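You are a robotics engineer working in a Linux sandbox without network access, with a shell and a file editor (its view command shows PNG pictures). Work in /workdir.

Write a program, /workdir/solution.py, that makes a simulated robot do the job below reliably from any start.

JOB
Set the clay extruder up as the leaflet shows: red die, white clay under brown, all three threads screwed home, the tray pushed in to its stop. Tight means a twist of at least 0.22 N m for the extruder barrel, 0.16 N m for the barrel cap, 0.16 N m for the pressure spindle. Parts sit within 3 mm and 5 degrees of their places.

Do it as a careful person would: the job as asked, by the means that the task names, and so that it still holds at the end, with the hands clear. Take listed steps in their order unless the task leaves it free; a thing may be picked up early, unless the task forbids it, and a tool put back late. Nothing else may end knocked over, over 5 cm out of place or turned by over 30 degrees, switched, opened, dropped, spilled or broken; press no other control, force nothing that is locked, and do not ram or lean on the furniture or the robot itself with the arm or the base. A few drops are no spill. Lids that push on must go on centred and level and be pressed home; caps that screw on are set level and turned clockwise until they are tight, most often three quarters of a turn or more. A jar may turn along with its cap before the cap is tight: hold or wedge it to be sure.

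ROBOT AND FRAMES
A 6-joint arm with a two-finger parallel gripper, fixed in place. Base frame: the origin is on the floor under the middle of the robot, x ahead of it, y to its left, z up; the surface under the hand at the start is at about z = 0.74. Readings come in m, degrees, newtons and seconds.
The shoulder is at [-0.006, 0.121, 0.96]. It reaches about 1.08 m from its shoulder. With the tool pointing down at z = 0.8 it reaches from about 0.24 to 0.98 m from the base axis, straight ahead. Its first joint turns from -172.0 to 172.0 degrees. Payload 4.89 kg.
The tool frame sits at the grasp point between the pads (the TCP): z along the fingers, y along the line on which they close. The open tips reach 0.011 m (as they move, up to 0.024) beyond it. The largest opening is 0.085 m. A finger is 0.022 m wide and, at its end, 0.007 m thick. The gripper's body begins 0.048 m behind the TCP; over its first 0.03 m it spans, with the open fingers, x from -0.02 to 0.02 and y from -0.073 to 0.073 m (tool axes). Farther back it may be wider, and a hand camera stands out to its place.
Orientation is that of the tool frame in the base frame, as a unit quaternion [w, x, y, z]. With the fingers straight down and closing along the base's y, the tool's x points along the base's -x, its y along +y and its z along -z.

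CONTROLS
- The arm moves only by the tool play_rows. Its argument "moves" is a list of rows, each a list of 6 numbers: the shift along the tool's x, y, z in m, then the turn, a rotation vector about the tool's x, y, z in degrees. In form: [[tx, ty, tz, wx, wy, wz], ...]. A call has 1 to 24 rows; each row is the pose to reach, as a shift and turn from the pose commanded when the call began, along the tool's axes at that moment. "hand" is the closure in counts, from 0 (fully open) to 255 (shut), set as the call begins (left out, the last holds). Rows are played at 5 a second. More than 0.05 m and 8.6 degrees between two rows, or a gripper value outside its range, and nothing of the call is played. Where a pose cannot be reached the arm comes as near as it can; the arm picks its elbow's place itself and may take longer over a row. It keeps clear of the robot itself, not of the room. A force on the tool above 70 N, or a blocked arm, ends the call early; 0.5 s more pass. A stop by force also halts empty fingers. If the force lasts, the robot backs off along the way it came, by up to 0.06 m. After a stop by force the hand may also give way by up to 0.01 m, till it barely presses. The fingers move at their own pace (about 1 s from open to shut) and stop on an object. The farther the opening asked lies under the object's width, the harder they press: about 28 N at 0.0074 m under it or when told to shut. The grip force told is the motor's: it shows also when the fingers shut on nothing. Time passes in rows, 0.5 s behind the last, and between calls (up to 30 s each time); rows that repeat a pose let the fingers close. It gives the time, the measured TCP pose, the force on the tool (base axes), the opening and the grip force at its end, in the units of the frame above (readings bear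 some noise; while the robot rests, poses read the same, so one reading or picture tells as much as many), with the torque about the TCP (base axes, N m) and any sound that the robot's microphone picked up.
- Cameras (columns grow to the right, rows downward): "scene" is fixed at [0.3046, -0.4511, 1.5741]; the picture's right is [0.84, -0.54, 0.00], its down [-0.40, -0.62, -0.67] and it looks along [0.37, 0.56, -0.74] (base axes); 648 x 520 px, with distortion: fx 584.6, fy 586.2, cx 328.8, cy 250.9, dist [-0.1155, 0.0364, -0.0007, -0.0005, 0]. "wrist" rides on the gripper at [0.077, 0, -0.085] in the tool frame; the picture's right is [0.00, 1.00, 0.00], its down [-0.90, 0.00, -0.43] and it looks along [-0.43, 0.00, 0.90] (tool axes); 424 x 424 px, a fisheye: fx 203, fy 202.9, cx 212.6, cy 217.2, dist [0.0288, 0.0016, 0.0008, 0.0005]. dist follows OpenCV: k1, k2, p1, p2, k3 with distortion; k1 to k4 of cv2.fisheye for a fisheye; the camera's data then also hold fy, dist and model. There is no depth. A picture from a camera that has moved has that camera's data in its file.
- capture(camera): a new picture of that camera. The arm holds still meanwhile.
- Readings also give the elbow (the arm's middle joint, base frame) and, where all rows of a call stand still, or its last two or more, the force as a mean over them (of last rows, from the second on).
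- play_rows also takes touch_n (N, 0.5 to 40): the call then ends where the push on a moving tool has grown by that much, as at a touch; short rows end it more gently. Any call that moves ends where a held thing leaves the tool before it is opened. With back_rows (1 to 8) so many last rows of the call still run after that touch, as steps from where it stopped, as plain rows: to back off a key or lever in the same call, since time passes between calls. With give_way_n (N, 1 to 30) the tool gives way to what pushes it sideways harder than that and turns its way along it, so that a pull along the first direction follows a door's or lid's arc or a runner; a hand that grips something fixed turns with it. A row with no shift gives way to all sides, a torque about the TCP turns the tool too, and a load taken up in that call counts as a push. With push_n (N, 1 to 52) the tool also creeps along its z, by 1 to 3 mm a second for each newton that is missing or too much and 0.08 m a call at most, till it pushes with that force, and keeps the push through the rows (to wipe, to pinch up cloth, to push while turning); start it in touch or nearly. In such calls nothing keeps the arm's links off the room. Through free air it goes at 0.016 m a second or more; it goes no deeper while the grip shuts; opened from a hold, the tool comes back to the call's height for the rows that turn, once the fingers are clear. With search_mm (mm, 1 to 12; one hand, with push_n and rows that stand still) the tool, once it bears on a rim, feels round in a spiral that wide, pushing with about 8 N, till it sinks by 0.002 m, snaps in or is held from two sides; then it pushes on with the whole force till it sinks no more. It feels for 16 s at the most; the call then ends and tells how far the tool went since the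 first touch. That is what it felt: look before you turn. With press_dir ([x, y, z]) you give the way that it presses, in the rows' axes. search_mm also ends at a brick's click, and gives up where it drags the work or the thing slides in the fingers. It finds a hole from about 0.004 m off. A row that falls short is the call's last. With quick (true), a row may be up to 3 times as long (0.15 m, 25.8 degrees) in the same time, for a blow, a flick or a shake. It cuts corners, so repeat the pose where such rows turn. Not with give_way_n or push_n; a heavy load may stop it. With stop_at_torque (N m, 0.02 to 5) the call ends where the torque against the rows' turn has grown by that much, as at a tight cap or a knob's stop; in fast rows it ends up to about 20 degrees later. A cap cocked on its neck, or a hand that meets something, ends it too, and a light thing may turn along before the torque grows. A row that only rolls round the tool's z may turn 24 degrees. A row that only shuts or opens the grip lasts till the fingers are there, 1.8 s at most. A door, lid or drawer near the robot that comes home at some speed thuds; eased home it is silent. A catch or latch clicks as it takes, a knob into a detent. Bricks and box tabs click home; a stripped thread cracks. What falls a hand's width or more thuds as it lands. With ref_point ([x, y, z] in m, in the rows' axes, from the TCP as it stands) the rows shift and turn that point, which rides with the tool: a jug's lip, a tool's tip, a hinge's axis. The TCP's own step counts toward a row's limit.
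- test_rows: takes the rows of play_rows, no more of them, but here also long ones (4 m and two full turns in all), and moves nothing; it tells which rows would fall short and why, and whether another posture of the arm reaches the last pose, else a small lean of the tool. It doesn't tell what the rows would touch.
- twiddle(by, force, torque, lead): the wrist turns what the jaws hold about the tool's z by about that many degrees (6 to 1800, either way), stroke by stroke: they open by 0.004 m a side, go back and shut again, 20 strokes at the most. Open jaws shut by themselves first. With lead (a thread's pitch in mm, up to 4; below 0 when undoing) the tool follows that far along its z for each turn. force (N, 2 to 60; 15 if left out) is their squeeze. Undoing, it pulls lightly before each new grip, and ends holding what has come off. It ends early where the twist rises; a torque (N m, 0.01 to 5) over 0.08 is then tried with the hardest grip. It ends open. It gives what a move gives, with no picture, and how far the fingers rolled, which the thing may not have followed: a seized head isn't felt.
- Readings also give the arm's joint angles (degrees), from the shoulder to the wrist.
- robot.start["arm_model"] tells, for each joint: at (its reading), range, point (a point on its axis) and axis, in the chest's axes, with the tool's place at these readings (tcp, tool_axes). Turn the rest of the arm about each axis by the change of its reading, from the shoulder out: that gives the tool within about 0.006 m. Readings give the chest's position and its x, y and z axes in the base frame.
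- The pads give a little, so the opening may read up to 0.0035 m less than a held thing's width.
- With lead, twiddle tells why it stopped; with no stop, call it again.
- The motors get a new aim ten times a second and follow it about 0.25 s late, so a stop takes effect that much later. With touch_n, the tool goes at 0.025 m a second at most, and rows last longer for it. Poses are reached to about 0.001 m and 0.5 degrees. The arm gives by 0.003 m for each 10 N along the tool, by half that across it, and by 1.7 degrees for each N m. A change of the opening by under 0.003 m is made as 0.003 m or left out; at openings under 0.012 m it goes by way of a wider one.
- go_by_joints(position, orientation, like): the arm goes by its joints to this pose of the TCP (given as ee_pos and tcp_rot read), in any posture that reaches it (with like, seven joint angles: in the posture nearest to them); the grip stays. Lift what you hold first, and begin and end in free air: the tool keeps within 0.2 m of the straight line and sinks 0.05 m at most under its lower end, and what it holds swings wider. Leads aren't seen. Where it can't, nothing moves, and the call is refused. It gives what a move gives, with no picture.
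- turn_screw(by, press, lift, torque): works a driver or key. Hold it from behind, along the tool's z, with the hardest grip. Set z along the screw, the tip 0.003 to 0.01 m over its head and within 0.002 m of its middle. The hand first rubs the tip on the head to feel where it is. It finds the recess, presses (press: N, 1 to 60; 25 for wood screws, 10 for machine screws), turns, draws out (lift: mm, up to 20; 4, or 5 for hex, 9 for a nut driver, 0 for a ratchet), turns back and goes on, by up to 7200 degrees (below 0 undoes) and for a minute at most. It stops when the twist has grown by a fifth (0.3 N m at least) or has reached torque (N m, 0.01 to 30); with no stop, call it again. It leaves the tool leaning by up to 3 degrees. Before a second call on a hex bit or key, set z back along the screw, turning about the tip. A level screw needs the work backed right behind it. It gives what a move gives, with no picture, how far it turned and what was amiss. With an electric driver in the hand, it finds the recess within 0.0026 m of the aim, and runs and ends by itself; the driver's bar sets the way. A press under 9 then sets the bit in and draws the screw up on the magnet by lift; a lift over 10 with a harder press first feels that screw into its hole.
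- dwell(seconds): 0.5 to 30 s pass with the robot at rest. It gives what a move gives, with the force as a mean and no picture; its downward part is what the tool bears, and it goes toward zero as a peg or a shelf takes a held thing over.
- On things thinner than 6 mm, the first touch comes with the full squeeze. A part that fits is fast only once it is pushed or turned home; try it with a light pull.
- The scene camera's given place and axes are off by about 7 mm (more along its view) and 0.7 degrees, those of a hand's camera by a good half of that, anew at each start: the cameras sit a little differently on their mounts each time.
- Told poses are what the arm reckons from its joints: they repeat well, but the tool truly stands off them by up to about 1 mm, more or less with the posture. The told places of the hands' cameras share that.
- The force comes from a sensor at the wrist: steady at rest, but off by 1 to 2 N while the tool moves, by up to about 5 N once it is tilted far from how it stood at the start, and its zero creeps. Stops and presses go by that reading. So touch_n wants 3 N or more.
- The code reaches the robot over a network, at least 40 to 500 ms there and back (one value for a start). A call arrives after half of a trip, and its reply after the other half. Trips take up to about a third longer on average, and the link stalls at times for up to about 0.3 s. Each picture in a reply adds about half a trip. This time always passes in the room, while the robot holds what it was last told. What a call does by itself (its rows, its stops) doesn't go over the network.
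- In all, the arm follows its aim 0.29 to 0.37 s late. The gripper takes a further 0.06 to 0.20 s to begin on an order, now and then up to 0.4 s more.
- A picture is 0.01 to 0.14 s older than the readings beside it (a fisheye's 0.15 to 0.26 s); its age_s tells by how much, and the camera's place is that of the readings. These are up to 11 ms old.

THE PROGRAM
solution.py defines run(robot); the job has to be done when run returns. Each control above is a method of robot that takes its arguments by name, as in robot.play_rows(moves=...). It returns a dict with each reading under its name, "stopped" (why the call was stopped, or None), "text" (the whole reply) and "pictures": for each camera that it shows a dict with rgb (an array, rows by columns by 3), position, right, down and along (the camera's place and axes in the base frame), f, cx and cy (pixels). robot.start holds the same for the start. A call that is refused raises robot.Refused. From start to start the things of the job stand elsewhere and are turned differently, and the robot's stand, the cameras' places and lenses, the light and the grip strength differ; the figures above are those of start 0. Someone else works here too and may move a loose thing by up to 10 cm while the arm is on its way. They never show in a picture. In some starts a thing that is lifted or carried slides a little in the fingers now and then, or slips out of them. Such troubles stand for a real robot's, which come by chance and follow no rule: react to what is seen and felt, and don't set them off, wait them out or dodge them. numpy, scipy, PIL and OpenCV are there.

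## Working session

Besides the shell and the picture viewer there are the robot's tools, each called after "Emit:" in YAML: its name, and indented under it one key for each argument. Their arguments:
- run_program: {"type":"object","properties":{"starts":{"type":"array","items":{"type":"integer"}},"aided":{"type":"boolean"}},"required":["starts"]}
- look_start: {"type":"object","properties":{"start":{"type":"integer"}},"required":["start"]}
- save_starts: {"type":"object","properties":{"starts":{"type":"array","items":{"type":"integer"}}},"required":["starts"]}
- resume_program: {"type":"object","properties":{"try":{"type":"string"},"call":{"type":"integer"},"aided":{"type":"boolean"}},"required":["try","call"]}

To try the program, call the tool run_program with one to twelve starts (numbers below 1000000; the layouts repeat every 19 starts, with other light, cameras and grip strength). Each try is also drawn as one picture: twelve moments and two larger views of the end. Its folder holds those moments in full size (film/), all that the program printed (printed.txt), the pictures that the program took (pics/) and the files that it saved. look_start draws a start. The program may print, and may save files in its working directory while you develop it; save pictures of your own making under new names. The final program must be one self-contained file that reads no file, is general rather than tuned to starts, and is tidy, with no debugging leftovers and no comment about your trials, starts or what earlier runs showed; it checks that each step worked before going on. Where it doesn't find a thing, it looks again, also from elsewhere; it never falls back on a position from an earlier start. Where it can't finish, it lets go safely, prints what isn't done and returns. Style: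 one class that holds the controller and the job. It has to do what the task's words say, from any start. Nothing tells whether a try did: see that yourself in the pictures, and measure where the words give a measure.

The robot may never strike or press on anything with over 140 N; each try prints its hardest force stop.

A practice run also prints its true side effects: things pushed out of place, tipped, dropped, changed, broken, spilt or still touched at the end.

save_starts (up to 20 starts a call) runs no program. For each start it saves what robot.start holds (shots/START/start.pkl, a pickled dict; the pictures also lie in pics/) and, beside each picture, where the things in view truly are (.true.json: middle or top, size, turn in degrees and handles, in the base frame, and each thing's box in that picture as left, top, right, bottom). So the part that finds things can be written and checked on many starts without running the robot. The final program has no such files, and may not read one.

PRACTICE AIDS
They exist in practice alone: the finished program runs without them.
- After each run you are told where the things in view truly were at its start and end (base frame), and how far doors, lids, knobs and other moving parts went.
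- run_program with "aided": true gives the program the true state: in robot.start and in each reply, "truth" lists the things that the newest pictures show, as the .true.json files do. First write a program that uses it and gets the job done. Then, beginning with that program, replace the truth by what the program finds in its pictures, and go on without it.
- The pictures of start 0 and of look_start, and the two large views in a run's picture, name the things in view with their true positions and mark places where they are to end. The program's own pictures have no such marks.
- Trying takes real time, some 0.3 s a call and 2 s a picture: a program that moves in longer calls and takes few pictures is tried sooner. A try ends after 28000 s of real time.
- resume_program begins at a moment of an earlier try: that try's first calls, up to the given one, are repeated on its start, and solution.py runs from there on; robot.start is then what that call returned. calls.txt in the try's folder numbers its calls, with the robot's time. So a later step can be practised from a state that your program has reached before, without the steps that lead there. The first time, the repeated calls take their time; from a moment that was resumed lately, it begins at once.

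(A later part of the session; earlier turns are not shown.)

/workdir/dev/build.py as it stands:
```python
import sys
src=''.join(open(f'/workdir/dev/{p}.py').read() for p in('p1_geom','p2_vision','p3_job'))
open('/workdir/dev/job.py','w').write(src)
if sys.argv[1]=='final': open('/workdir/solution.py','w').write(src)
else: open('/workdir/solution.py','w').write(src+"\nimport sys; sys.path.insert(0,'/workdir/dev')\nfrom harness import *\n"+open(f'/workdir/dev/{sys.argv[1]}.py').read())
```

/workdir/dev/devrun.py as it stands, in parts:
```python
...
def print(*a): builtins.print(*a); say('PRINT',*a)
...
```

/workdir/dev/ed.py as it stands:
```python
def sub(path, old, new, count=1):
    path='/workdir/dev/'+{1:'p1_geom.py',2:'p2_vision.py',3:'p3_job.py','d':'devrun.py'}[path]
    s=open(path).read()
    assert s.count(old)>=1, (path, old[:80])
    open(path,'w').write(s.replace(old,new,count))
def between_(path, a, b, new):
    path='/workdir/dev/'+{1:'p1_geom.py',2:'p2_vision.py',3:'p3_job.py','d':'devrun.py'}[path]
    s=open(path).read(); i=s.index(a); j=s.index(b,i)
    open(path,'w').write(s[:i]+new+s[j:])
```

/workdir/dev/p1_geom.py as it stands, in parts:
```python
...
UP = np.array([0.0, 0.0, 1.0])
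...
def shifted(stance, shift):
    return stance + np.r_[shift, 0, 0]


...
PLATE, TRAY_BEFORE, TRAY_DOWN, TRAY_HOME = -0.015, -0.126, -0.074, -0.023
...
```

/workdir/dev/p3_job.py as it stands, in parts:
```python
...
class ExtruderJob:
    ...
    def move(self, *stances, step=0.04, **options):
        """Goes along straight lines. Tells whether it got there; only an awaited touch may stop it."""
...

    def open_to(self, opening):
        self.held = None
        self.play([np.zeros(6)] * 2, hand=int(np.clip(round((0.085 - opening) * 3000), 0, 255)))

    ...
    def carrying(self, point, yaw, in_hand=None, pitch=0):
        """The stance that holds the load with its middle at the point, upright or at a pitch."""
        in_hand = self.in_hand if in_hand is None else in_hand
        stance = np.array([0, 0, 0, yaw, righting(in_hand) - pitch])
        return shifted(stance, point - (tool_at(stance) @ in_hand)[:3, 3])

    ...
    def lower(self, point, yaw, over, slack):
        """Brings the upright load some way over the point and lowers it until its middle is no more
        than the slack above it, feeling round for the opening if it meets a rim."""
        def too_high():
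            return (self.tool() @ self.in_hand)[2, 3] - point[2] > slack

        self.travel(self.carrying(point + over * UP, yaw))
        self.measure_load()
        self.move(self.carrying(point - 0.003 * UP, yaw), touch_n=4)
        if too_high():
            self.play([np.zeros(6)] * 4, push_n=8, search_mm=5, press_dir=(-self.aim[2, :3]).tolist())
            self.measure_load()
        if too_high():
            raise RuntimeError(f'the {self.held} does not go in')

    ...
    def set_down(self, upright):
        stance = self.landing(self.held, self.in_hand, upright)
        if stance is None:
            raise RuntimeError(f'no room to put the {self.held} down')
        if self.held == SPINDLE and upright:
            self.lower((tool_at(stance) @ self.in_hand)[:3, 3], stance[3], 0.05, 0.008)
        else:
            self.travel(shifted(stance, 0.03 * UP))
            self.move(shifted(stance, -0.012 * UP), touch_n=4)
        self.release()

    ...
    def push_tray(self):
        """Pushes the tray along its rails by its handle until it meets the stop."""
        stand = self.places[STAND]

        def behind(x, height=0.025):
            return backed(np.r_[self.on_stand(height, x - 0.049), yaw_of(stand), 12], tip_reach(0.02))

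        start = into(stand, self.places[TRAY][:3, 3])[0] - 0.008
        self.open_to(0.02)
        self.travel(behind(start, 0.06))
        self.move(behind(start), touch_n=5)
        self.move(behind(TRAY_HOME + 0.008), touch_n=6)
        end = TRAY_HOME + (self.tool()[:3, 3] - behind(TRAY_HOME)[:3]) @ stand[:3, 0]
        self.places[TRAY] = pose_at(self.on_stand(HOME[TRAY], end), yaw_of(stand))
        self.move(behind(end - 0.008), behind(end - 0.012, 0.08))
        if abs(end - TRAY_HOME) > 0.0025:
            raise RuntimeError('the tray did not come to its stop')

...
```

Emit:
run_program:
  starts: [113,114,115,116,117,118]

```text
start 113: the program ran to its end; ended at 942 s after 287 calls; force stops 0; side effects: none; picture: runs/032_start113/film.png
truly, at the start (base frame, m): star die middle [0.729, 0.105, 0.762], turned -74.0 degrees; white clay roll middle [0.866, 0.056, 0.754], turned -87.0 degrees; brown clay roll middle [0.677, -0.359, 0.754], turned 64.0 degrees; brass piston middle [0.612, -0.125, 0.748], turned -156.0 degrees; catch tray middle [0.663, 0.273, 0.755], turned 70.0 degrees; extruder barrel middle [0.852, 0.261, 0.762], turned 18.0 degrees; barrel cap middle [0.768, -0.332, 0.75], turned 17.0 degrees; pressure spindle middle [0.752, -0.178, 0.761], turned 77.0 degrees
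truly, at the end (base frame, m): catch tray middle [0.704, -0.025, 0.76], turned -90.0 degrees; extruder barrel middle [0.715, -0.025, 0.853], turned 95.0 degrees; barrel cap middle [0.715, -0.025, 0.901], turned 158.0 degrees; pressure spindle middle [0.715, -0.025, 0.927], turned 168.0 degrees; square die middle [0.667, 0.087, 0.762], turned -74.0 degrees; die board middle [0.729, 0.105, 0.749], turned -74.0 degrees; coil die middle [0.79, 0.123, 0.762], turned -74.0 degrees
Trouble with the extruder barrel: the extruder barrel slipped out of the fingers
Trouble with the extruder barrel: the extruder barrel slipped out of the fingers
The extruder is set up.

start 114: the program ran to its end; ended at 732 s after 215 calls; force stops 0; side effects: none; picture: runs/032_start114/film.png
truly, at the start (base frame, m): star die middle [0.632, 0.142, 0.762], turned -84.0 degrees; white clay roll middle [0.775, 0.05, 0.754], turned 10.0 degrees; brown clay roll middle [0.818, 0.125, 0.754], turned 77.0 degrees; brass piston middle [0.844, -0.252, 0.748], turned 148.0 degrees; catch tray middle [0.637, 0.318, 0.755], turned -160.0 degrees; extruder barrel middle [0.849, 0.313, 0.762], turned -156.0 degrees; barrel cap middle [0.613, -0.156, 0.75], turned 177.0 degrees; pressure spindle middle [0.694, -0.11, 0.761], turned 1.0 degrees; roof beam middle [0.632, 0.427, 0.759], turned 0.0 degrees; roof beam middle [0.632, 0.465, 0.759], turned 0.0 degrees; roof beam middle [0.632, 0.503, 0.759], turned 0.0 degrees; ribbed drying board middle [0.632, 0.465, 0.747], turned -90.0 degrees; square die middle [0.568, 0.135, 0.762], turned -84.0 degrees
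truly, at the end (base frame, m): catch tray middle [0.654, 0.024, 0.76], turned -90.0 degrees; extruder barrel middle [0.665, 0.025, 0.853], turned 177.0 degrees; barrel cap middle [0.665, 0.025, 0.901], turned -51.0 degrees; pressure spindle middle [0.665, 0.025, 0.927], turned 119.0 degrees; square die middle [0.568, 0.135, 0.762], turned -84.0 degrees; die board middle [0.632, 0.142, 0.749], turned -84.0 degrees; coil die middle [0.695, 0.149, 0.762], turned -84.0 degrees
The extruder is set up.

start 115: the program ran to its end; ended at 733 s after 215 calls; force stops 1, the hardest at 70 N; side effects: none; picture: runs/032_start115/film.png
truly, at the start (base frame, m): star die middle [0.649, 0.201, 0.762], turned -98.0 degrees; white clay roll middle [0.687, 0.082, 0.754], turned 163.0 degrees; brown clay roll middle [0.392, -0.023, 0.754], turned -178.0 degrees; brass piston middle [0.501, -0.217, 0.748], turned -30.0 degrees; catch tray middle [0.417, 0.263, 0.755], turned 152.0 degrees; extruder barrel middle [0.747, 0.322, 0.762], turned 153.0 degrees; barrel cap middle [0.6, -0.111, 0.75], turned -7.0 degrees; pressure spindle middle [0.655, 0.068, 0.755], turned -126.0 degrees; roof beam middle [0.532, 0.427, 0.759], turned 0.0 degrees; roof beam middle [0.532, 0.465, 0.759], turned 0.0 degrees; roof beam middle [0.532, 0.503, 0.759], turned 0.0 degrees; ribbed drying board middle [0.532, 0.465, 0.747], turned -90.0 degrees; square die middle [0.586, 0.21, 0.762], turned -98.0 degrees; flat roof middle [0.655, 0.465, 0.75], turned -90.0 degrees
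truly, at the end (base frame, m): catch tray middle [0.554, 0.025, 0.76], turned -90.0 degrees; extruder barrel middle [0.565, 0.025, 0.853], turned 14.0 degrees; barrel cap middle [0.565, 0.025, 0.901], turned 128.0 degrees; pressure spindle middle [0.565, 0.025, 0.927], turned 7.0 degrees; square die middle [0.586, 0.21, 0.762], turned -98.0 degrees; die board middle [0.649, 0.201, 0.749], turned -98.0 degrees
The extruder is set up.

start 116: the program ran to its end; ended at 844 s after 245 calls; force stops 0; side effects: none; picture: runs/032_start116/film.png
truly, at the start (base frame, m): star die middle [0.787, 0.106, 0.762], turned -88.0 degrees; white clay roll middle [0.796, -0.109, 0.754], turned -137.0 degrees; brown clay roll middle [0.517, -0.091, 0.754], turned -82.0 degrees; brass piston middle [0.815, 0.029, 0.748], turned 39.0 degrees; catch tray middle [0.599, 0.167, 0.755], turned -74.0 degrees; extruder barrel middle [0.946, 0.236, 0.762], turned 94.0 degrees; barrel cap middle [0.881, -0.005, 0.75], turned 9.0 degrees; pressure spindle middle [0.561, 0.019, 0.761], turned 166.0 degrees; square die middle [0.723, 0.104, 0.762], turned -88.0 degrees
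truly, at the end (base frame, m): catch tray middle [0.704, -0.025, 0.76], turned -90.0 degrees; extruder barrel middle [0.715, -0.025, 0.853], turned 16.0 degrees; barrel cap middle [0.715, -0.025, 0.901], turned 123.0 degrees; pressure spindle middle [0.715, -0.025, 0.927], turned -61.0 degrees; square die middle [0.723, 0.104, 0.762], turned -88.0 degrees; die board middle [0.787, 0.106, 0.749], turned -88.0 degrees
Trouble with the extruder barrel: the extruder barrel is not in sight
The extruder is set up.

start 117: the program ran to its end; ended at 774 s after 259 calls; force stops 0; side effects: none; picture: runs/032_start117/film.png
truly, at the start (base frame, m): star die middle [0.778, 0.187, 0.762], turned -100.0 degrees; white clay roll middle [0.809, 0.087, 0.754], turned -47.0 degrees; brown clay roll middle [0.704, -0.165, 0.754], turned -170.0 degrees; brass piston middle [0.674, -0.214, 0.748], turned -137.0 degrees; catch tray middle [0.552, 0.15, 0.755], turned 63.0 degrees; extruder barrel middle [0.816, 0.002, 0.762], turned -147.0 degrees; barrel cap middle [0.555, -0.037, 0.75], turned -14.0 degrees; pressure spindle middle [0.775, -0.335, 0.761], turned 87.0 degrees
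truly, at the end (base frame, m): catch tray middle [0.704, -0.025, 0.76], turned -90.0 degrees; extruder barrel middle [0.715, -0.025, 0.853], turned 122.0 degrees; barrel cap middle [0.715, -0.025, 0.901], turned 125.0 degrees; pressure spindle middle [0.715, -0.025, 0.927], turned 126.0 degrees; square die middle [0.715, 0.198, 0.762], turned -100.0 degrees; die board middle [0.778, 0.187, 0.749], turned -100.0 degrees
The extruder is set up.

start 118: the program ran to its end; ended at 708 s after 213 calls; force stops 0; side effects: none; picture: runs/032_start118/film.png
truly, at the start (base frame, m): star die middle [0.773, 0.24, 0.762], turned -94.0 degrees; white clay roll middle [0.784, 0.147, 0.754], turned 118.0 degrees; brown clay roll middle [0.82, -0.016, 0.754], turned -130.0 degrees; brass piston middle [0.446, -0.014, 0.748], turned -41.0 degrees; catch tray middle [0.499, 0.083, 0.755], turned 14.0 degrees; extruder barrel middle [0.735, 0.372, 0.762], turned -124.0 degrees; barrel cap middle [0.695, -0.201, 0.75], turned -130.0 degrees; pressure spindle middle [0.65, -0.053, 0.761], turned 38.0 degrees; screw block middle [0.81, -0.095, 0.758], turned -90.0 degrees
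truly, at the end (base frame, m): catch tray middle [0.654, 0.075, 0.76], turned -90.0 degrees; extruder barrel middle [0.665, 0.075, 0.853], turned -179.0 degrees; barrel cap middle [0.665, 0.075, 0.901], turned 6.0 degrees; pressure spindle middle [0.665, 0.075, 0.927], turned -180.0 degrees; square die middle [0.709, 0.245, 0.762], turned -94.0 degrees
The extruder is set up.
```

```bash
cd /workdir; head -5 runs/032_start115/calls.txt; grep -i -n -E 'force|stop' runs/032_start115/calls.txt | head; grep -n twid runs/032_start115/calls.txt; python3 dev/build.py e5
```

```text
1 1.1 s play_rows
2 4.7 s play_rows
3 4.9 s capture
4 8.6 s play_rows
5 8.8 s capture
106:106 313.6 s twiddle
171:171 496.1 s twiddle
206:206 626.5 s twiddle
207:207 694.3 s twiddle
208:208 719.2 s twiddle
```

Emit:
run_program:
  starts: [115]
  aided: true

```text
start 115: the program ran to its end; ended at 741 s after 220 calls; force stops 0; side effects: none; picture: runs/033_start115/film.png
truly, at the start (base frame, m): star die middle [0.649, 0.201, 0.762], turned -98.0 degrees; white clay roll middle [0.687, 0.082, 0.754], turned 163.0 degrees; brown clay roll middle [0.392, -0.023, 0.754], turned -178.0 degrees; brass piston middle [0.501, -0.217, 0.748], turned -30.0 degrees; catch tray middle [0.417, 0.263, 0.755], turned 152.0 degrees; extruder barrel middle [0.747, 0.322, 0.762], turned 153.0 degrees; barrel cap middle [0.6, -0.111, 0.75], turned -7.0 degrees; pressure spindle middle [0.655, 0.068, 0.755], turned -126.0 degrees; roof beam middle [0.532, 0.427, 0.759], turned 0.0 degrees; roof beam middle [0.532, 0.465, 0.759], turned 0.0 degrees; roof beam middle [0.532, 0.503, 0.759], turned 0.0 degrees; ribbed drying board middle [0.532, 0.465, 0.747], turned -90.0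 degrees; square die middle [0.586, 0.21, 0.762], turned -98.0 degrees; flat roof middle [0.655, 0.465, 0.75], turned -90.0 degrees
truly, at the end (base frame, m): catch tray middle [0.554, 0.025, 0.76], turned -90.0 degrees; extruder barrel middle [0.565, 0.025, 0.853], turned 15.0 degrees; barrel cap middle [0.565, 0.025, 0.901], turned 121.0 degrees; pressure spindle middle [0.565, 0.025, 0.927], turned 58.0 degrees; square die middle [0.586, 0.21, 0.762], turned -98.0 degrees; die board middle [0.649, 0.201, 0.749], turned -98.0 degrees
The extruder is set up.
```

```bash
cd /workdir; python3 - <<'E'
def rd(p): 
    L=[l.split() for l in open(p)]; return [(int(l[0]),float(l[1]),l[3]) for l in L]
a=rd('runs/032_start115/calls.txt'); b=rd('runs/033_start115/calls.txt')
def d(a): return [(x[0],round(x[1]-y[1],1),x[2][:4]) for x,y in zip(a[1:],a)]
print(' '.join(f'{i}{k[0]}:{t}' for i,t,k in d(a)))
print()
print(' '.join(f'{i}{k[0]}:{t}' for i,t,k in d(b)))
E
grep -E 'touch_n|push_n|twid|=====' runs/033_start115/log.txt | cut -c1-175
```

```text
2p:3.6 3c:0.2 4p:3.7 5c:0.2 6p:9.0 7c:0.2 8p:3.2 9c:0.2 10p:2.9 11c:0.2 12p:3.0 13c:0.2 14p:4.9 15c:0.2 16p:3.1 17c:0.3 18p:3.2 19c:0.2 20p:3.1 21c:0.2 22p:1.3 23p:2.1 24c:0.2 25p:2.5 26c:0.2 27p:2.6 28c:0.2 29p:2.5 30c:0.2 31p:2.7 32c:0.2 33p:2.5 34c:0.2 35p:31.5 36p:2.8 37c:0.2 38p:1.8 39c:0.2 40p:3.2 41p:2.8 42p:1.7 43p:1.8 44p:5.9 45p:3.6 46p:2.1 47p:3.1 48p:1.4 49p:1.4 50p:2.0 51p:5.8 52p:1.4 53p:2.3 54p:3.5 55p:1.6 56p:2.1 57p:3.2 58c:0.2 59p:1.5 60c:0.2 61p:1.7 62p:2.8 63p:1.8 64p:1.8 65p:2.7 66c:0.2 67p:2.1 68p:1.6 69p:1.4 70p:2.3 71c:0.2 72p:3.4 73c:0.2 74p:1.5 75p:3.1 76c:0.2 77p:2.6 78c:0.2 79p:2.7 80p:2.8 81p:1.8 82p:1.7 83p:3.9 84p:2.3 85p:1.6 86p:1.4 87p:1.4 88p:4.5 89c:0.2 90p:1.6 91c:0.1 92p:5.9 93p:1.4 94c:0.2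 95p:1.5 96c:0.2 97p:5.8 98p:2.8 99p:1.8 100p:1.8 101p:4.6 102c:0.2 103p:2.5 104p:3.0 105p:3.0 106t:75.5 107p:1.2 108p:1.4 109p:1.7 110p:5.4 111c:0.2 112p:1.6 113c:0.2 114p:1.8 115p:2.8 116p:1.7 117p:1.8 118p:3.0 119c:0.2 120p:2.6 121p:1.6 122p:1.4 123p:1.6 124c:0.2 125p:1.5 126p:2.9 127c:0.3 128p:1.5 129c:0.2 130p:1.7 131p:2.8 132p:1.8 133p:1.8 134p:2.7 135c:0.2 136p:2.7 137p:1.6 138p:1.4 139p:1.6 140c:0.2 141p:1.6 142p:2.7 143c:0.2 144p:1.5 145c:0.2 146p:1.7 147p:2.8 148p:2.0 149p:1.8 150p:3.2 151c:0.2 152p:2.5 153p:1.6 154p:1.3 155p:1.4 156c:0.4 157p:1.8 158p:2.1 159c:0.2 160p:1.5 161c:0.2 162p:2.0 163p:2.7 164p:1.8 165p:1.8 166p:5.6 167c:0.2 168p:2.6 169p:3.0 170p:3.0 171t:73.6 172p:1.2 173p:1.3 174p:2.8 175c:0.2 176p:1.5 177c:0.2 178p:2.7 179p:2.9 180c:0.2 181p:2.3 182c:0.3 183p:2.2 184p:2.8 185p:1.8 186p:1.8 187p:3.5 188c:0.2 189p:3.2 190p:1.6 191p:1.4 192p:1.2 193p:3.7 194c:0.2 195p:1.5 196c:0.3 197p:2.0 198p:2.8 199p:1.8 200p:1.8 201p:5.6 202c:0.2 203p:2.6 204p:3.1 205p:3.0 206t:66.5 207t:67.8 208t:24.9 209p:1.2 210p:1.4 211p:4.5 212c:0.2 213p:3.5 214c:0.2 215p:2.4

2p:3.6 3c:0.2 4p:3.6 5c:0.2 6p:9.0 7c:0.2 8p:3.2 9c:0.1 10p:3.0 11c:0.2 12p:3.0 13c:0.2 14p:4.9 15c:0.2 16p:3.1 17c:0.3 18p:3.1 19c:0.3 20p:3.1 21c:0.2 22p:1.4 23p:2.0 24c:0.2 25p:2.5 26c:0.2 27p:2.6 28c:0.2 29p:2.5 30c:0.2 31p:2.6 32c:0.2 33p:2.5 34c:0.2 35p:31.5 36p:2.8 37c:0.2 38p:1.8 39c:0.2 40p:3.0 41p:2.8 42p:1.8 43p:1.8 44p:5.8 45p:3.6 46p:2.2 47p:3.0 48p:1.6 49p:1.4 50p:2.0 51p:5.8 52p:1.4 53p:2.4 54p:3.5 55p:1.6 56p:2.0 57p:3.1 58c:0.3 59p:1.5 60c:0.2 61p:1.7 62p:2.8 63p:1.7 64p:1.8 65p:2.6 66c:0.2 67p:2.2 68p:1.6 69p:1.4 70p:2.2 71c:0.2 72p:3.4 73c:0.3 74p:1.8 75p:2.9 76c:0.2 77p:2.5 78c:0.2 79p:2.7 80p:2.8 81p:1.6 82p:1.7 83p:3.9 84p:2.3 85p:1.6 86p:1.4 87p:1.4 88p:4.5 89c:0.2 90p:1.5 91c:0.2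 92p:5.5 93p:1.5 94c:0.2 95p:1.5 96c:0.2 97p:5.9 98p:2.7 99p:1.8 100p:1.8 101p:4.5 102c:0.2 103p:2.6 104p:3.0 105p:3.0 106t:75.6 107p:1.2 108p:1.4 109p:1.7 110p:4.4 111c:0.1 112p:1.6 113c:0.2 114p:1.8 115p:2.8 116p:1.8 117p:1.7 118p:3.2 119c:0.2 120p:2.6 121p:1.6 122p:1.4 123p:1.6 124c:0.2 125p:1.5 126p:3.0 127c:0.1 128p:1.6 129c:0.2 130p:1.7 131p:2.8 132p:1.8 133p:1.8 134p:2.8 135c:0.2 136p:2.6 137p:1.6 138p:1.4 139p:1.6 140c:0.2 141p:1.5 142p:2.7 143c:0.2 144p:1.6 145c:0.2 146p:1.6 147p:2.8 148p:2.0 149p:2.0 150p:3.2 151c:0.2 152p:2.5 153p:1.6 154p:1.4 155p:1.6 156c:0.2 157p:1.8 158p:2.0 159c:0.2 160p:1.6 161c:0.2 162p:1.9 163p:2.8 164p:1.8 165p:1.8 166p:5.6 167c:0.2 168p:2.6 169p:3.1 170p:3.1 171t:73.0 172p:1.2 173p:1.4 174p:2.7 175c:0.2 176p:1.6 177c:0.2 178p:2.6 179p:2.9 180c:0.2 181p:2.3 182c:0.2 183p:5.6 184p:2.3 185c:0.2 186p:1.6 187c:0.2 188p:2.2 189p:2.8 190p:1.8 191p:1.7 192p:4.5 193c:0.2 194p:3.3 195p:1.6 196p:1.4 197p:1.4 198p:2.9 199c:0.1 200p:1.6 201c:0.2 202p:2.0 203p:2.8 204p:1.8 205p:1.8 206p:5.5 207c:0.2 208p:2.6 209p:3.1 210p:3.1 211t:66.6 212t:67.5 213t:25.2 214p:1.2 215p:1.4 216p:4.6 217c:0.2 218p:3.5 219c:0.2 220p:2.4
===== catch tray
41 play 3 {'touch_n': 6} t 102.4 [0.4233, 0.2732, 0.7618] j6 -41.9 F [0.3, 0.1, 0.3] [-0.01, 0.05, 0.03] w 0.0784 0.0
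46 play 2 {'touch_n': 3} t 117.6 [0.438, 0.0248, 0.7681] j6 162.8 F [0.3, -0.7, -0.4] [0.1, 0.05, 0.03] w 0.056 25.2
47 play 3 {'touch_n': 15} t 120.6 [0.4901, 0.0249, 0.7682] j6 165.0 F [-0.2, -0.4, -0.7] [0.06, -0.02, 0.02] w 0.056 24.7
53 play 2 {'touch_n': 5} t 135.2 [0.4282, 0.0244, 0.7875] j6 -20.0 F [0.0, 0.0, -0.9] [0.02, -0.03, 0.01] w 0.0204 0.1
54 play 3 {'touch_n': 6} t 138.7 [0.4882, 0.0241, 0.7865] j6 -16.4 F [0.0, 0.5, -0.9] [-0.08, 0.14, 0.0] w 0.0204 0.0 stopped in row 3: the force on the tool changed by as muc
===== red die
62 play 3 {'touch_n': 6} t 151.9 [0.6492, 0.2008, 0.7827] j6 -8.7 F [0.2, -0.5, -0.9] [0.08, 0.03, 0.02] w 0.0564 0.2
67 play 2 {'touch_n': 4} t 160.4 [0.5644, 0.0248, 0.8358] j6 -12.3 F [0.4, -0.3, 0.5] [0.03, 0.07, 0.02] w 0.0336 25.0 stopped in row 2: the force on the tool changed by as mu
===== extruder barrel
80 play 3 {'touch_n': 6} t 182.6 [0.736, 0.326, 0.7679] j6 43.3 F [0.7, 1.5, -0.7] [-0.11, 0.0, -0.09] w 0.0584 0.1
84 play 3 {'touch_n': 4} t 192.1 [0.6787, 0.3174, 0.8006] j6 50.2 F [1.0, 0.8, 1.2] [-0.14, 0.07, 0.11] w 0.036 24.6 stopped in row 2: the force on the tool changed by as much
98 play 3 {'touch_n': 6} t 220.4 [0.6751, 0.3238, 0.8316] j6 -13.3 F [0.4, -0.2, 0.0] [0.04, 0.06, 0.02] w 0.058 0.1
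103 play 2 {'touch_n': 4} t 231.3 [0.5647, 0.0247, 0.9005] j6 -135.0 F [0.0, -0.4, -0.4] [0.07, 0.12, 0.03] w 0.036 24.8 stopped in row 2: the force on the tool changed by as 
104 play 11 {'push_n': 6, 'stop_at_torque': 0.2} t 234.3 [0.5647, 0.0246, 0.9001] j6 -2.9 F [-0.1, 0.4, 4.8] [0.0, 0.19, 0.05] w 0.036 24.9
105 play 11 {'push_n': 6, 'stop_at_torque': 0.2} t 237.3 [0.5649, 0.0246, 0.8993] j6 129.0 F [0.2, -0.4, 3.0] [0.1, 0.15, 0.05] w 0.036 25.1
106 twid 0 {'by': 1800, 'force': 28, 'torque': 0.33, 'lead': 2.0} t 312.9 [0.5647, 0.0248, 0.8972] j6 39.5 F [0.5, 0.2, -0.6] [-0.04, 0.05, 0.01] w 0.0548 0.1 mean force: [0.6
===== white clay
115 play 3 {'touch_n': 6} t 328.1 [0.6864, 0.0808, 0.7739] j6 -50.2 F [0.1, -0.5, -0.6] [0.08, 0.01, 0.01] w 0.0476 0.0
120 play 2 {'touch_n': 4} t 337.6 [0.5648, 0.0249, 0.9262] j6 -12.6 F [0.2, -0.5, 0.8] [0.07, 0.0, 0.03] w 0.0252 25.0 stopped in row 2: the force on the tool changed by as mu
===== brown clay
131 play 3 {'touch_n': 6} t 353.3 [0.3901, -0.023, 0.7743] j6 -27.9 F [0.9, -0.2, -0.4] [0.05, 0.12, 0.02] w 0.0468 0.0
136 play 2 {'touch_n': 4} t 362.5 [0.5644, 0.0241, 0.9262] j6 -12.6 F [0.0, 0.6, 0.8] [-0.07, 0.01, 0.02] w 0.0252 25.0 stopped in row 2: the force on the tool changed by as m
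===== brass piston
147 play 3 {'touch_n': 6} t 377.9 [0.4995, -0.2174, 0.7701] j6 -12.2 F [0.0, -0.4, 0.0] [0.06, 0.0, 0.02] w 0.0488 0.1
152 play 2 {'touch_n': 4} t 387.8 [0.5644, 0.0239, 0.9262] j6 -12.6 F [0.3, -0.5, 0.0] [0.11, 0.02, 0.02] w 0.0268 25.2 stopped in row 2: the force on the tool changed by as m
===== barrel cap
163 play 3 {'touch_n': 6} t 403.1 [0.6009, -0.1112, 0.7633] j6 -10.8 F [-0.2, -0.2, 0.3] [0.04, -0.03, 0.01] w 0.0688 0.1
168 play 2 {'touch_n': 4} t 415.1 [0.5643, 0.0256, 0.9202] j6 -134.6 F [0.2, 0.4, 1.4] [-0.04, 0.06, 0.02] w 0.046 24.9 stopped in row 2: the force on the tool changed by as m
169 play 11 {'push_n': 6, 'stop_at_torque': 0.2} t 418.2 [0.5654, 0.0245, 0.9193] j6 -2.5 F [4.4, -1.8, 3.4] [-0.07, -0.11, 0.04] w 0.046 24.8
170 play 11 {'push_n': 6, 'stop_at_torque': 0.2} t 421.3 [0.5641, 0.0241, 0.9186] j6 129.2 F [-2.8, -3.4, 5.5] [0.14, 0.05, 0.04] w 0.046 24.7
171 twid 0 {'by': 1800, 'force': 28, 'torque': 0.26, 'lead': 2.0} t 494.3 [0.5649, 0.0245, 0.9149] j6 -13.9 F [-0.2, -1.1, -0.6] [0.18, -0.02, 0.01] w 0.0688 0.0 mean force: [
===== pressure spindle
189 play 3 {'touch_n': 6} t 524.7 [0.7026, -0.022, 0.7714] j6 44.9 F [-0.1, -0.9, 0.2] [0.12, -0.02, -0.01] w 0.0656 0.0
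194 play 3 {'touch_n': 4} t 536.2 [0.7021, -0.1432, 0.8133] j6 -7.5 F [0.0, 0.5, -0.8] [-0.01, -0.16, 0.02] w 0.0452 25.2 stopped in row 3: the force on the tool changed by as
203 play 3 {'touch_n': 6} t 550.2 [0.7092, -0.1452, 0.8168] j6 -39.1 F [0.0, -0.5, -0.1] [0.07, 0.0, 0.02] w 0.0652 0.1
208 play 2 {'touch_n': 4} t 562.1 [0.5646, 0.0245, 0.972] j6 -135.1 F [0.1, -0.8, -0.3] [0.17, 0.01, 0.03] w 0.0428 24.2 stopped in row 2: the force on the tool changed by as 
209 play 11 {'push_n': 6, 'stop_at_torque': 0.2} t 565.2 [0.5648, 0.0246, 0.9717] j6 -3.0 F [0.1, 0.0, 4.7] [-0.1, 0.28, 0.05] w 0.0428 24.5
210 play 11 {'push_n': 6, 'stop_at_torque': 0.2} t 568.3 [0.5644, 0.0246, 0.9709] j6 129.0 F [-1.3, 0.9, 6.5] [0.09, 0.23, 0.06] w 0.0428 24.5
211 twid 0 {'by': 1800, 'force': 28, 'torque': 0.24, 'lead': 2.0} t 634.9 [0.565, 0.0247, 0.9677] j6 149.3 F [-0.3, 0.2, -0.7] [-0.01, -0.05, 0.02] w 0.064 0.0 mean force: [-0
212 twid 0 {'by': 1800, 'force': 28, 'torque': 0.24, 'lead': 2.0} t 702.4 [0.5651, 0.0248, 0.9648] j6 148.9 F [-0.2, -1.0, 0.2] [0.15, -0.03, 0.04] w 0.064 0.1 mean force: [-0
213 twid 0 {'by': 1800, 'force': 28, 'torque': 0.24, 'lead': 2.0} t 727.6 [0.565, 0.0246, 0.9635] j6 49.6 F [-0.1, -0.1, -0.3] [0.03, -0.02, 0.01] w 0.064 0.1 mean force: [-0.
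===== last check
```

```bash
cd /workdir; cat > solution.py <<'E'
def run(robot):
    print(robot.start['text'][-420:])
E
```

```text
(no output)
```

Emit:
resume_program:
  try: "032_start115"
  call: 189

```text
start 115: the program ran to its end; ended at 527 s after 0 calls; force stops 1, the hardest at 70 N; side effects: extruder screw is still touched; picture: runs/034_start115/film.png
truly, at the start (base frame, m): star die middle [0.649, 0.201, 0.762], turned -98.0 degrees; white clay roll middle [0.687, 0.082, 0.754], turned 163.0 degrees; brown clay roll middle [0.392, -0.023, 0.754], turned -178.0 degrees; brass piston middle [0.501, -0.217, 0.748], turned -30.0 degrees; catch tray middle [0.417, 0.263, 0.755], turned 152.0 degrees; extruder barrel middle [0.747, 0.322, 0.762], turned 153.0 degrees; barrel cap middle [0.6, -0.111, 0.75], turned -7.0 degrees; pressure spindle middle [0.655, 0.068, 0.755], turned -126.0 degrees; roof beam middle [0.532, 0.427, 0.759], turned 0.0 degrees; roof beam middle [0.532, 0.465, 0.759], turned 0.0 degrees; roof beam middle [0.532, 0.503, 0.759], turned 0.0 degrees; ribbed drying board middle [0.532, 0.465, 0.747], turned -90.0 degrees; square die middle [0.586, 0.21, 0.762], turned -98.0 degrees; flat roof middle [0.655, 0.465, 0.75], turned -90.0 degrees
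truly, at the end (base frame, m): catch tray middle [0.554, 0.025, 0.76], turned -90.0 degrees; extruder barrel middle [0.565, 0.025, 0.853], turned 20.0 degrees; pressure spindle middle [0.71, -0.145, 0.782], turned -105.0 degrees; screw block middle [0.71, -0.145, 0.758], turned -90.0 degrees; extruder leaflet middle [0.878, 0.035, 0.873], turned -92.0 degrees
-13.5, 38.0, 0.0, 104.0, 159.9, 119.5, 56.7]
elbow: [0.316, -0.054, 1.2949]
joints allow a turn about the tool's z of: [110.0, -230.0]
chest position: [0.0, -0.0, 0.9601]
chest axes: [[1.0, 0.0, 0.0], [0.0, 1.0, 0.0], [0.0, 0.0, 1.0]]
stops so far: 1, the hardest at 70 N
stopped in row 3: the force on the tool changed by as much as was asked; the commanded pose now lies on the row's line, as far along as the tool got
```

Emit:
resume_program:
  try: "032_start115"
  call: 171

```text
start 115: the program ran to its end; ended at 496 s after 0 calls; force stops 1, the hardest at 70 N; side effects: none; picture: runs/035_start115/film.png
truly, at the start (base frame, m): star die middle [0.649, 0.201, 0.762], turned -98.0 degrees; white clay roll middle [0.687, 0.082, 0.754], turned 163.0 degrees; brown clay roll middle [0.392, -0.023, 0.754], turned -178.0 degrees; brass piston middle [0.501, -0.217, 0.748], turned -30.0 degrees; catch tray middle [0.417, 0.263, 0.755], turned 152.0 degrees; extruder barrel middle [0.747, 0.322, 0.762], turned 153.0 degrees; barrel cap middle [0.6, -0.111, 0.75], turned -7.0 degrees; pressure spindle middle [0.655, 0.068, 0.755], turned -126.0 degrees; roof beam middle [0.532, 0.427, 0.759], turned 0.0 degrees; roof beam middle [0.532, 0.465, 0.759], turned 0.0 degrees; roof beam middle [0.532, 0.503, 0.759], turned 0.0 degrees; ribbed drying board middle [0.532, 0.465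, 0.747], turned -90.0 degrees; square die middle [0.586, 0.21, 0.762], turned -98.0 degrees; flat roof middle [0.655, 0.465, 0.75], turned -90.0 degrees
truly, at the end (base frame, m): brass piston middle [0.565, 0.024, 0.884], turned 0.0 degrees; catch tray middle [0.554, 0.025, 0.76], turned -90.0 degrees; extruder barrel middle [0.565, 0.025, 0.853], turned 20.0 degrees; barrel cap middle [0.565, 0.025, 0.901], turned 129.0 degrees; pressure spindle middle [0.655, 0.068, 0.755], turned -126.0 degrees; square die middle [0.586, 0.21, 0.762], turned -98.0 degrees; die board middle [0.649, 0.201, 0.749], turned -98.0 degrees; coil die middle [0.713, 0.193, 0.762], turned -98.0 degrees; screw block middle [0.71, -0.145, 0.758], turned -90.0 degrees; extruder leaflet middle [0.878, 0.035, 0.873], turned -92.0 degrees; roof beam middle [0.532, 0.427, 0.759], turned 0.0 degrees

mean force: [0.67, -0.39, -1.13]
torque: [0.05, 0.09, 0.01]
grip_width: 0.0688
finger_force: 0.1
joint angles: [-12.8, 9.0, 0.0, 115.4, 123.8, 89.7, -14.9]
elbow: [0.1261, -0.0081, 1.3799]
chest position: [0.0, -0.0, 0.9601]
chest axes: [[1.0, 0.0, 0.0], [0.0, 1.0, 0.0], [0.0, 0.0, 1.0]]
stops so far: 1, the hardest at 70 N
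fingers rolled: 790.0
strokes: 7
stopped: the twist at the wrist rose to the torque asked for
```

Emit:
resume_program:
  try: "032_start115"
  call: 106

```text
start 115: the program ran to its end; ended at 314 s after 0 calls; force stops 1, the hardest at 70 N; side effects: none; picture: runs/036_start115/film.png
truly, at the start (base frame, m): star die middle [0.649, 0.201, 0.762], turned -98.0 degrees; white clay roll middle [0.687, 0.082, 0.754], turned 163.0 degrees; brown clay roll middle [0.392, -0.023, 0.754], turned -178.0 degrees; brass piston middle [0.501, -0.217, 0.748], turned -30.0 degrees; catch tray middle [0.417, 0.263, 0.755], turned 152.0 degrees; extruder barrel middle [0.747, 0.322, 0.762], turned 153.0 degrees; barrel cap middle [0.6, -0.111, 0.75], turned -7.0 degrees; pressure spindle middle [0.655, 0.068, 0.755], turned -126.0 degrees; roof beam middle [0.532, 0.427, 0.759], turned 0.0 degrees; roof beam middle [0.532, 0.465, 0.759], turned 0.0 degrees; roof beam middle [0.532, 0.503, 0.759], turned 0.0 degrees; ribbed drying board middle [0.532, 0.465, 0.747], turned -90.0 degrees; square die middle [0.586, 0.21, 0.762], turned -98.0 degrees; flat roof middle [0.655, 0.465, 0.75], turned -90.0 degrees
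truly, at the end (base frame, m): white clay roll middle [0.687, 0.082, 0.754], turned 163.0 degrees; brown clay roll middle [0.392, -0.023, 0.754], turned -178.0 degrees; brass piston middle [0.501, -0.217, 0.748], turned -30.0 degrees; catch tray middle [0.554, 0.025, 0.76], turned -90.0 degrees; extruder barrel middle [0.565, 0.025, 0.853], turned 23.0 degrees; barrel cap middle [0.6, -0.111, 0.75], turned -7.0 degrees; pressure spindle middle [0.655, 0.068, 0.755], turned -126.0 degrees; square die middle [0.586, 0.21, 0.762], turned -98.0 degrees; die board middle [0.649, 0.201, 0.749], turned -98.0 degrees; coil die middle [0.713, 0.193, 0.762], turned -98.0 degrees; screw block middle [0.71, -0.145, 0.758], turned -90.0 degrees; extruder leaflet middle [0.878, 0.035, 0.873], turned -92.0 degrees
]
mean force: [0.78, 0.14, -0.23]
torque: [-0.04, 0.1, 0.01]
grip_width: 0.0548
finger_force: 0.1
joint angles: [-12.2, 10.5, 0.0, 117.2, 127.8, 90.8, 72.6]
elbow: [0.1371, -0.0101, 1.3779]
chest position: [0.0, -0.0, 0.9601]
chest axes: [[1.0, 0.0, 0.0], [0.0, 1.0, 0.0], [0.0, 0.0, 1.0]]
stops so far: 1, the hardest at 70 N
fingers rolled: 868.0
strokes: 7
stopped: the twist at the wrist rose to the torque asked for
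```

Emit:
resume_program:
  try: "032_start115"
  call: 83

```text
start 115: the program ran to its end; ended at 190 s after 0 calls; force stops 1, the hardest at 70 N; side effects: extruder barrel is still touched; picture: runs/037_start115/film.png
truly, at the start (base frame, m): star die middle [0.649, 0.201, 0.762], turned -98.0 degrees; white clay roll middle [0.687, 0.082, 0.754], turned 163.0 degrees; brown clay roll middle [0.392, -0.023, 0.754], turned -178.0 degrees; brass piston middle [0.501, -0.217, 0.748], turned -30.0 degrees; catch tray middle [0.417, 0.263, 0.755], turned 152.0 degrees; extruder barrel middle [0.747, 0.322, 0.762], turned 153.0 degrees; barrel cap middle [0.6, -0.111, 0.75], turned -7.0 degrees; pressure spindle middle [0.655, 0.068, 0.755], turned -126.0 degrees; roof beam middle [0.532, 0.427, 0.759], turned 0.0 degrees; roof beam middle [0.532, 0.465, 0.759], turned 0.0 degrees; roof beam middle [0.532, 0.503, 0.759], turned 0.0 degrees; ribbed drying board middle [0.532, 0.465, 0.747], turned -90.0 degrees; square die middle [0.586, 0.21, 0.762], turned -98.0 degrees; flat roof middle [0.655, 0.465, 0.75], turned -90.0 degrees
truly, at the end (base frame, m): star die middle [0.565, 0.025, 0.813], turned -111.0 degrees; white clay roll middle [0.687, 0.082, 0.754], turned 163.0 degrees; brown clay roll middle [0.392, -0.023, 0.754], turned -178.0 degrees; brass piston middle [0.501, -0.217, 0.748], turned -30.0 degrees; catch tray middle [0.554, 0.025, 0.76], turned -90.0 degrees; extruder barrel middle [0.676, 0.324, 0.819], turned -61.0 degrees; barrel cap middle [0.6, -0.111, 0.75], turned -7.0 degrees; pressure spindle middle [0.655, 0.068, 0.755], turned -126.0 degrees; coil die middle [0.713, 0.193, 0.762], turned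 -98.0 degrees; die board middle [0.649, 0.201, 0.749], turned -98.0 degrees; square die middle [0.586, 0.21, 0.762], turned -98.0 degrees; flat roof middle [0.655, 0.465, 0.75], turned -90.0 degrees; clay cactus middle [0.735, 0.47, 0.774], turned -90.0 degrees; roof beam middle [0.532, 0.427, 0.759], turned 0.0 degrees; roof beam middle [0.532, 0.465, 0.759], turned 0.0 degrees; ribbed drying board middle [0.532, 0.465, 0.747], turned -90.0 degrees
tcp_rot: [-0.367, 0.454, 0.784, 0.211]
wrist_force: [0.7, 1.4, -0.2]
torque: [-0.25, 0.0, 0.11]
grip_width: 0.036
finger_force: 24.5
joint angles: [1.7, 45.9, 0.0, 78.3, 94.7, 47.4, 50.2]
elbow: [0.365, 0.016, 1.2559]
joints allow a turn about the tool's z of: [120.0, -220.0]
chest position: [0.0, -0.0, 0.9601]
chest axes: [[1.0, -0.0001, 0.0], [0.0001, 1.0, 0.0], [0.0, 0.0, 1.0]]
stops so far: 1, the hardest at 70 N
```

Emit:
resume_program:
  try: "032_start115"
  call: 54

```text
start 115: the program ran to its end; ended at 139 s after 0 calls; force stops 0; side effects: extruder tray is still touched; picture: runs/038_start115/film.png
truly, at the start (base frame, m): star die middle [0.649, 0.201, 0.762], turned -98.0 degrees; white clay roll middle [0.687, 0.082, 0.754], turned 163.0 degrees; brown clay roll middle [0.392, -0.023, 0.754], turned -178.0 degrees; brass piston middle [0.501, -0.217, 0.748], turned -30.0 degrees; catch tray middle [0.417, 0.263, 0.755], turned 152.0 degrees; extruder barrel middle [0.747, 0.322, 0.762], turned 153.0 degrees; barrel cap middle [0.6, -0.111, 0.75], turned -7.0 degrees; pressure spindle middle [0.655, 0.068, 0.755], turned -126.0 degrees; roof beam middle [0.532, 0.427, 0.759], turned 0.0 degrees; roof beam middle [0.532, 0.465, 0.759], turned 0.0 degrees; roof beam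 middle [0.532, 0.503, 0.759], turned 0.0 degrees; ribbed drying board middle [0.532, 0.465, 0.747], turned -90.0 degrees; square die middle [0.586, 0.21, 0.762], turned -98.0 degrees; flat roof middle [0.655, 0.465, 0.75], turned -90.0 degrees
truly, at the end (base frame, m): star die middle [0.649, 0.201, 0.762], turned -98.0 degrees; white clay roll middle [0.687, 0.082, 0.754], turned 163.0 degrees; brown clay roll middle [0.392, -0.023, 0.754], turned -178.0 degrees; brass piston middle [0.501, -0.217, 0.748], turned -30.0 degrees; catch tray middle [0.554, 0.025, 0.76], turned -90.0 degrees; extruder barrel middle [0.747, 0.322, 0.762], turned 153.0 degrees; barrel cap middle [0.6, -0.111, 0.75], turned -7.0 degrees; pressure spindle middle [0.655, 0.068, 0.755], turned -126.0 degrees; square die middle [0.586, 0.21, 0.762], turned -98.0 degrees; die board middle [0.649, 0.201, 0.749], turned -98.0 degrees; screw block middle [0.71, -0.145, 0.758], turned -90.0 degrees; coil die middle [0.713, 0.193, 0.762], turned -98.0 degrees; extruder leaflet middle [0.878, 0.035, 0.873], turned -92.0 degrees; roof beam middle [0.532, 0.427, 0.759], turned 0.0 degrees; roof beam middle [0.532, 0.465, 0.759], turned 0.0 degrees; ribbed drying board middle [0.532, 0.465, 0.747], turned -90.0 degrees
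ger_force: 0.1
joint angles: [-16.9, 15.6, 0.0, 143.2, 170.2, 86.6, -16.7]
elbow: [0.171, -0.027, 1.3689]
joints allow a turn about the tool's z of: [190.0, -150.0]
chest position: [0.0, -0.0, 0.9601]
chest axes: [[1.0, 0.0, 0.0001], [0.0, 1.0, 0.0], [-0.0001, 0.0, 1.0]]
stopped in row 3: the force on the tool changed by as much as was asked; the commanded pose now lies on the row's line, as far along as the tool got
```

Emit:
resume_program:
  try: "032_start115"
  call: 81

```text
start 115: the program ran to its end; ended at 185 s after 0 calls; force stops 1, the hardest at 70 N; side effects: extruder barrel is still touched; picture: runs/039_start115/film.png
truly, at the start (base frame, m): star die middle [0.649, 0.201, 0.762], turned -98.0 degrees; white clay roll middle [0.687, 0.082, 0.754], turned 163.0 degrees; brown clay roll middle [0.392, -0.023, 0.754], turned -178.0 degrees; brass piston middle [0.501, -0.217, 0.748], turned -30.0 degrees; catch tray middle [0.417, 0.263, 0.755], turned 152.0 degrees; extruder barrel middle [0.747, 0.322, 0.762], turned 153.0 degrees; barrel cap middle [0.6, -0.111, 0.75], turned -7.0 degrees; pressure spindle middle [0.655, 0.068, 0.755], turned -126.0 degrees; roof beam middle [0.532, 0.427, 0.759], turned 0.0 degrees; roof beam middle [0.532, 0.465, 0.759], turned 0.0 degrees; roof beam middle [0.532, 0.503, 0.759], turned 0.0 degrees; ribbed drying board middle [0.532, 0.465, 0.747], turned -90.0 degrees; square die middle [0.586, 0.21, 0.762], turned -98.0 degrees; flat roof middle [0.655, 0.465, 0.75], turned -90.0 degrees
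truly, at the end (base frame, m): star die middle [0.565, 0.025, 0.813], turned -111.0 degrees; white clay roll middle [0.687, 0.082, 0.754], turned 163.0 degrees; brown clay roll middle [0.392, -0.023, 0.754], turned -178.0 degrees; brass piston middle [0.501, -0.217, 0.748], turned -30.0 degrees; catch tray middle [0.554, 0.025, 0.76], turned -90.0 degrees; extruder barrel middle [0.747, 0.321, 0.762], turned 165.0 degrees; barrel cap middle [0.6, -0.111, 0.75], turned -7.0 degrees; pressure spindle middle [0.655, 0.068, 0.755], turned -126.0 degrees; coil die middle [0.713, 0.193, 0.762], turned -98.0 degrees; clay cactus middle [0.735, 0.47, 0.774], turned -90.0 degrees; die board middle [0.649, 0.201, 0.749], turned -98.0 degrees; flat roof middle [0.655, 0.465, 0.75], turned -90.0 degrees; square die middle [0.586, 0.21, 0.762], turned -98.0 degrees; roof beam middle [0.532, 0.427, 0.759], turned 0.0 degrees; ribbed drying board middle [0.532, 0.465, 0.747], turned -90.0 degrees; extruder leaflet middle [0.878, 0.035, 0.873], turned -92.0 degrees
 -0.087]
wrist_force: [0.5, 0.9, -0.5]
mean force: [0.65, 0.9, -0.22]
torque: [-0.06, 0.0, -0.06]
grip_width: 0.036
finger_force: 24.5
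joint angles: [25.9, 53.5, 0.0, 92.5, 177.1, 124.2, 43.4]
elbow: [0.3641, 0.1559, 1.2129]
joints allow a turn about the tool's z of: [130.0, -210.0]
chest position: [0.0, -0.0, 0.9601]
chest axes: [[1.0, 0.0, 0.0], [0.0, 1.0, 0.0], [0.0, 0.0, 1.0]]
stops so far: 1, the hardest at 70 N
```

Emit:
resume_program:
  try: "032_start115"
  call: 67

```text
start 115: the program ran to its end; ended at 161 s after 0 calls; force stops 1, the hardest at 70 N; side effects: extruder star die is still touched; picture: runs/040_start115/film.png
truly, at the start (base frame, m): star die middle [0.649, 0.201, 0.762], turned -98.0 degrees; white clay roll middle [0.687, 0.082, 0.754], turned 163.0 degrees; brown clay roll middle [0.392, -0.023, 0.754], turned -178.0 degrees; brass piston middle [0.501, -0.217, 0.748], turned -30.0 degrees; catch tray middle [0.417, 0.263, 0.755], turned 152.0 degrees; extruder barrel middle [0.747, 0.322, 0.762], turned 153.0 degrees; barrel cap middle [0.6, -0.111, 0.75], turned -7.0 degrees; pressure spindle middle [0.655, 0.068, 0.755], turned -126.0 degrees; roof beam middle [0.532, 0.427, 0.759], turned 0.0 degrees; roof beam middle [0.532, 0.465, 0.759], turned 0.0 degrees; roof beam middle [0.532, 0.503, 0.759], turned 0.0 degrees; ribbed drying board middle [0.532, 0.465, 0.747], turned -90.0 degrees; square die middle [0.586, 0.21, 0.762], turned -98.0 degrees; flat roof middle [0.655, 0.465, 0.75], turned -90.0 degrees
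truly, at the end (base frame, m): star die middle [0.565, 0.024, 0.815], turned -112.0 degrees; white clay roll middle [0.687, 0.082, 0.754], turned 163.0 degrees; brown clay roll middle [0.392, -0.023, 0.754], turned -178.0 degrees; brass piston middle [0.501, -0.217, 0.748], turned -30.0 degrees; catch tray middle [0.554, 0.025, 0.76], turned -90.0 degrees; extruder barrel middle [0.747, 0.322, 0.762], turned 153.0 degrees; barrel cap middle [0.6, -0.111, 0.75], turned -7.0 degrees; pressure spindle middle [0.655, 0.068, 0.755], turned -126.0 degrees; square die middle [0.586, 0.21, 0.762], turned -98.0 degrees; die board middle [0.649, 0.201, 0.749], turned -98.0 degrees; coil die middle [0.713, 0.193, 0.762], turned -98.0 degrees; screw block middle [0.71, -0.145, 0.758], turned -90.0 degrees; extruder leaflet middle [0.878, 0.035, 0.873], turned -92.0 degrees; roof beam middle [0.532, 0.427, 0.759], turned 0.0 degrees; roof beam middle [0.532, 0.465, 0.759], turned 0.0 degrees
: [-12.7, 16.6, 0.0, 121.0, 138.1, 89.9, -12.7]
elbow: [0.18, -0.02, 1.3669]
joints allow a turn about the tool's z of: [180.0, -160.0]
chest position: [0.0, -0.0, 0.9601]
chest axes: [[1.0, 0.0, 0.0], [0.0, 1.0, 0.0], [0.0, 0.0, 1.0]]
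stops so far: 1, the hardest at 70 N
stopped in row 2: the force on the tool passed its limit at 70 N (the readings are from after the stop); the commanded pose is now the measured one
```

```bash
cd /workdir/dev; python3 - <<'E'
from ed import *
sub(3,"""    def open_to(self, opening):
""","""    def feel(self, stance, force=4):
        \"\"\"Creeps toward a stance until it touches something.\"\"\"
        self.move(stance, step=0.002, touch_n=force)

    def open_to(self, opening):
""")
sub(3,"self.move(self.carrying(point - 0.003 * UP, yaw), touch_n=4)","self.feel(self.carrying(point - 0.003 * UP, yaw))")
sub(3,"self.move(shifted(stance, -0.012 * UP), touch_n=4)","self.feel(shifted(stance, -0.012 * UP))")
sub(3,"self.move(behind(TRAY_HOME + 0.008), touch_n=6)","self.feel(behind(TRAY_HOME + 0.008), 6)")
E
cd ..; grep -n 'touch_n' dev/p3_job.py; python3 dev/build.py e5; grep -h -i -o -E '(sound|heard|microphone)[^;]{0,80}' runs/02[3-9]*/log.txt runs/033*/log.txt | sort | uniq -c | sort -rn | head
```

```text
70:            if self.now['stopped'] and 'touch_n' in options:
78:        self.move(stance, step=0.002, touch_n=force)
430:        if not self.move(stance, touch_n=6) and np.linalg.norm((self.stance() - stance)[:3]) > 0.003:
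444:            self.move(lifted, shifted(lifted, -(nose[0] + 0.055) * self.places[STAND][:3, 0]), touch_n=10)
542:            self.move(shifted(before, 0.001 * UP), touch_n=3)
544:            if not self.move(inside, touch_n=15):
565:        self.move(behind(start), touch_n=5)
     14 heard: thud
```

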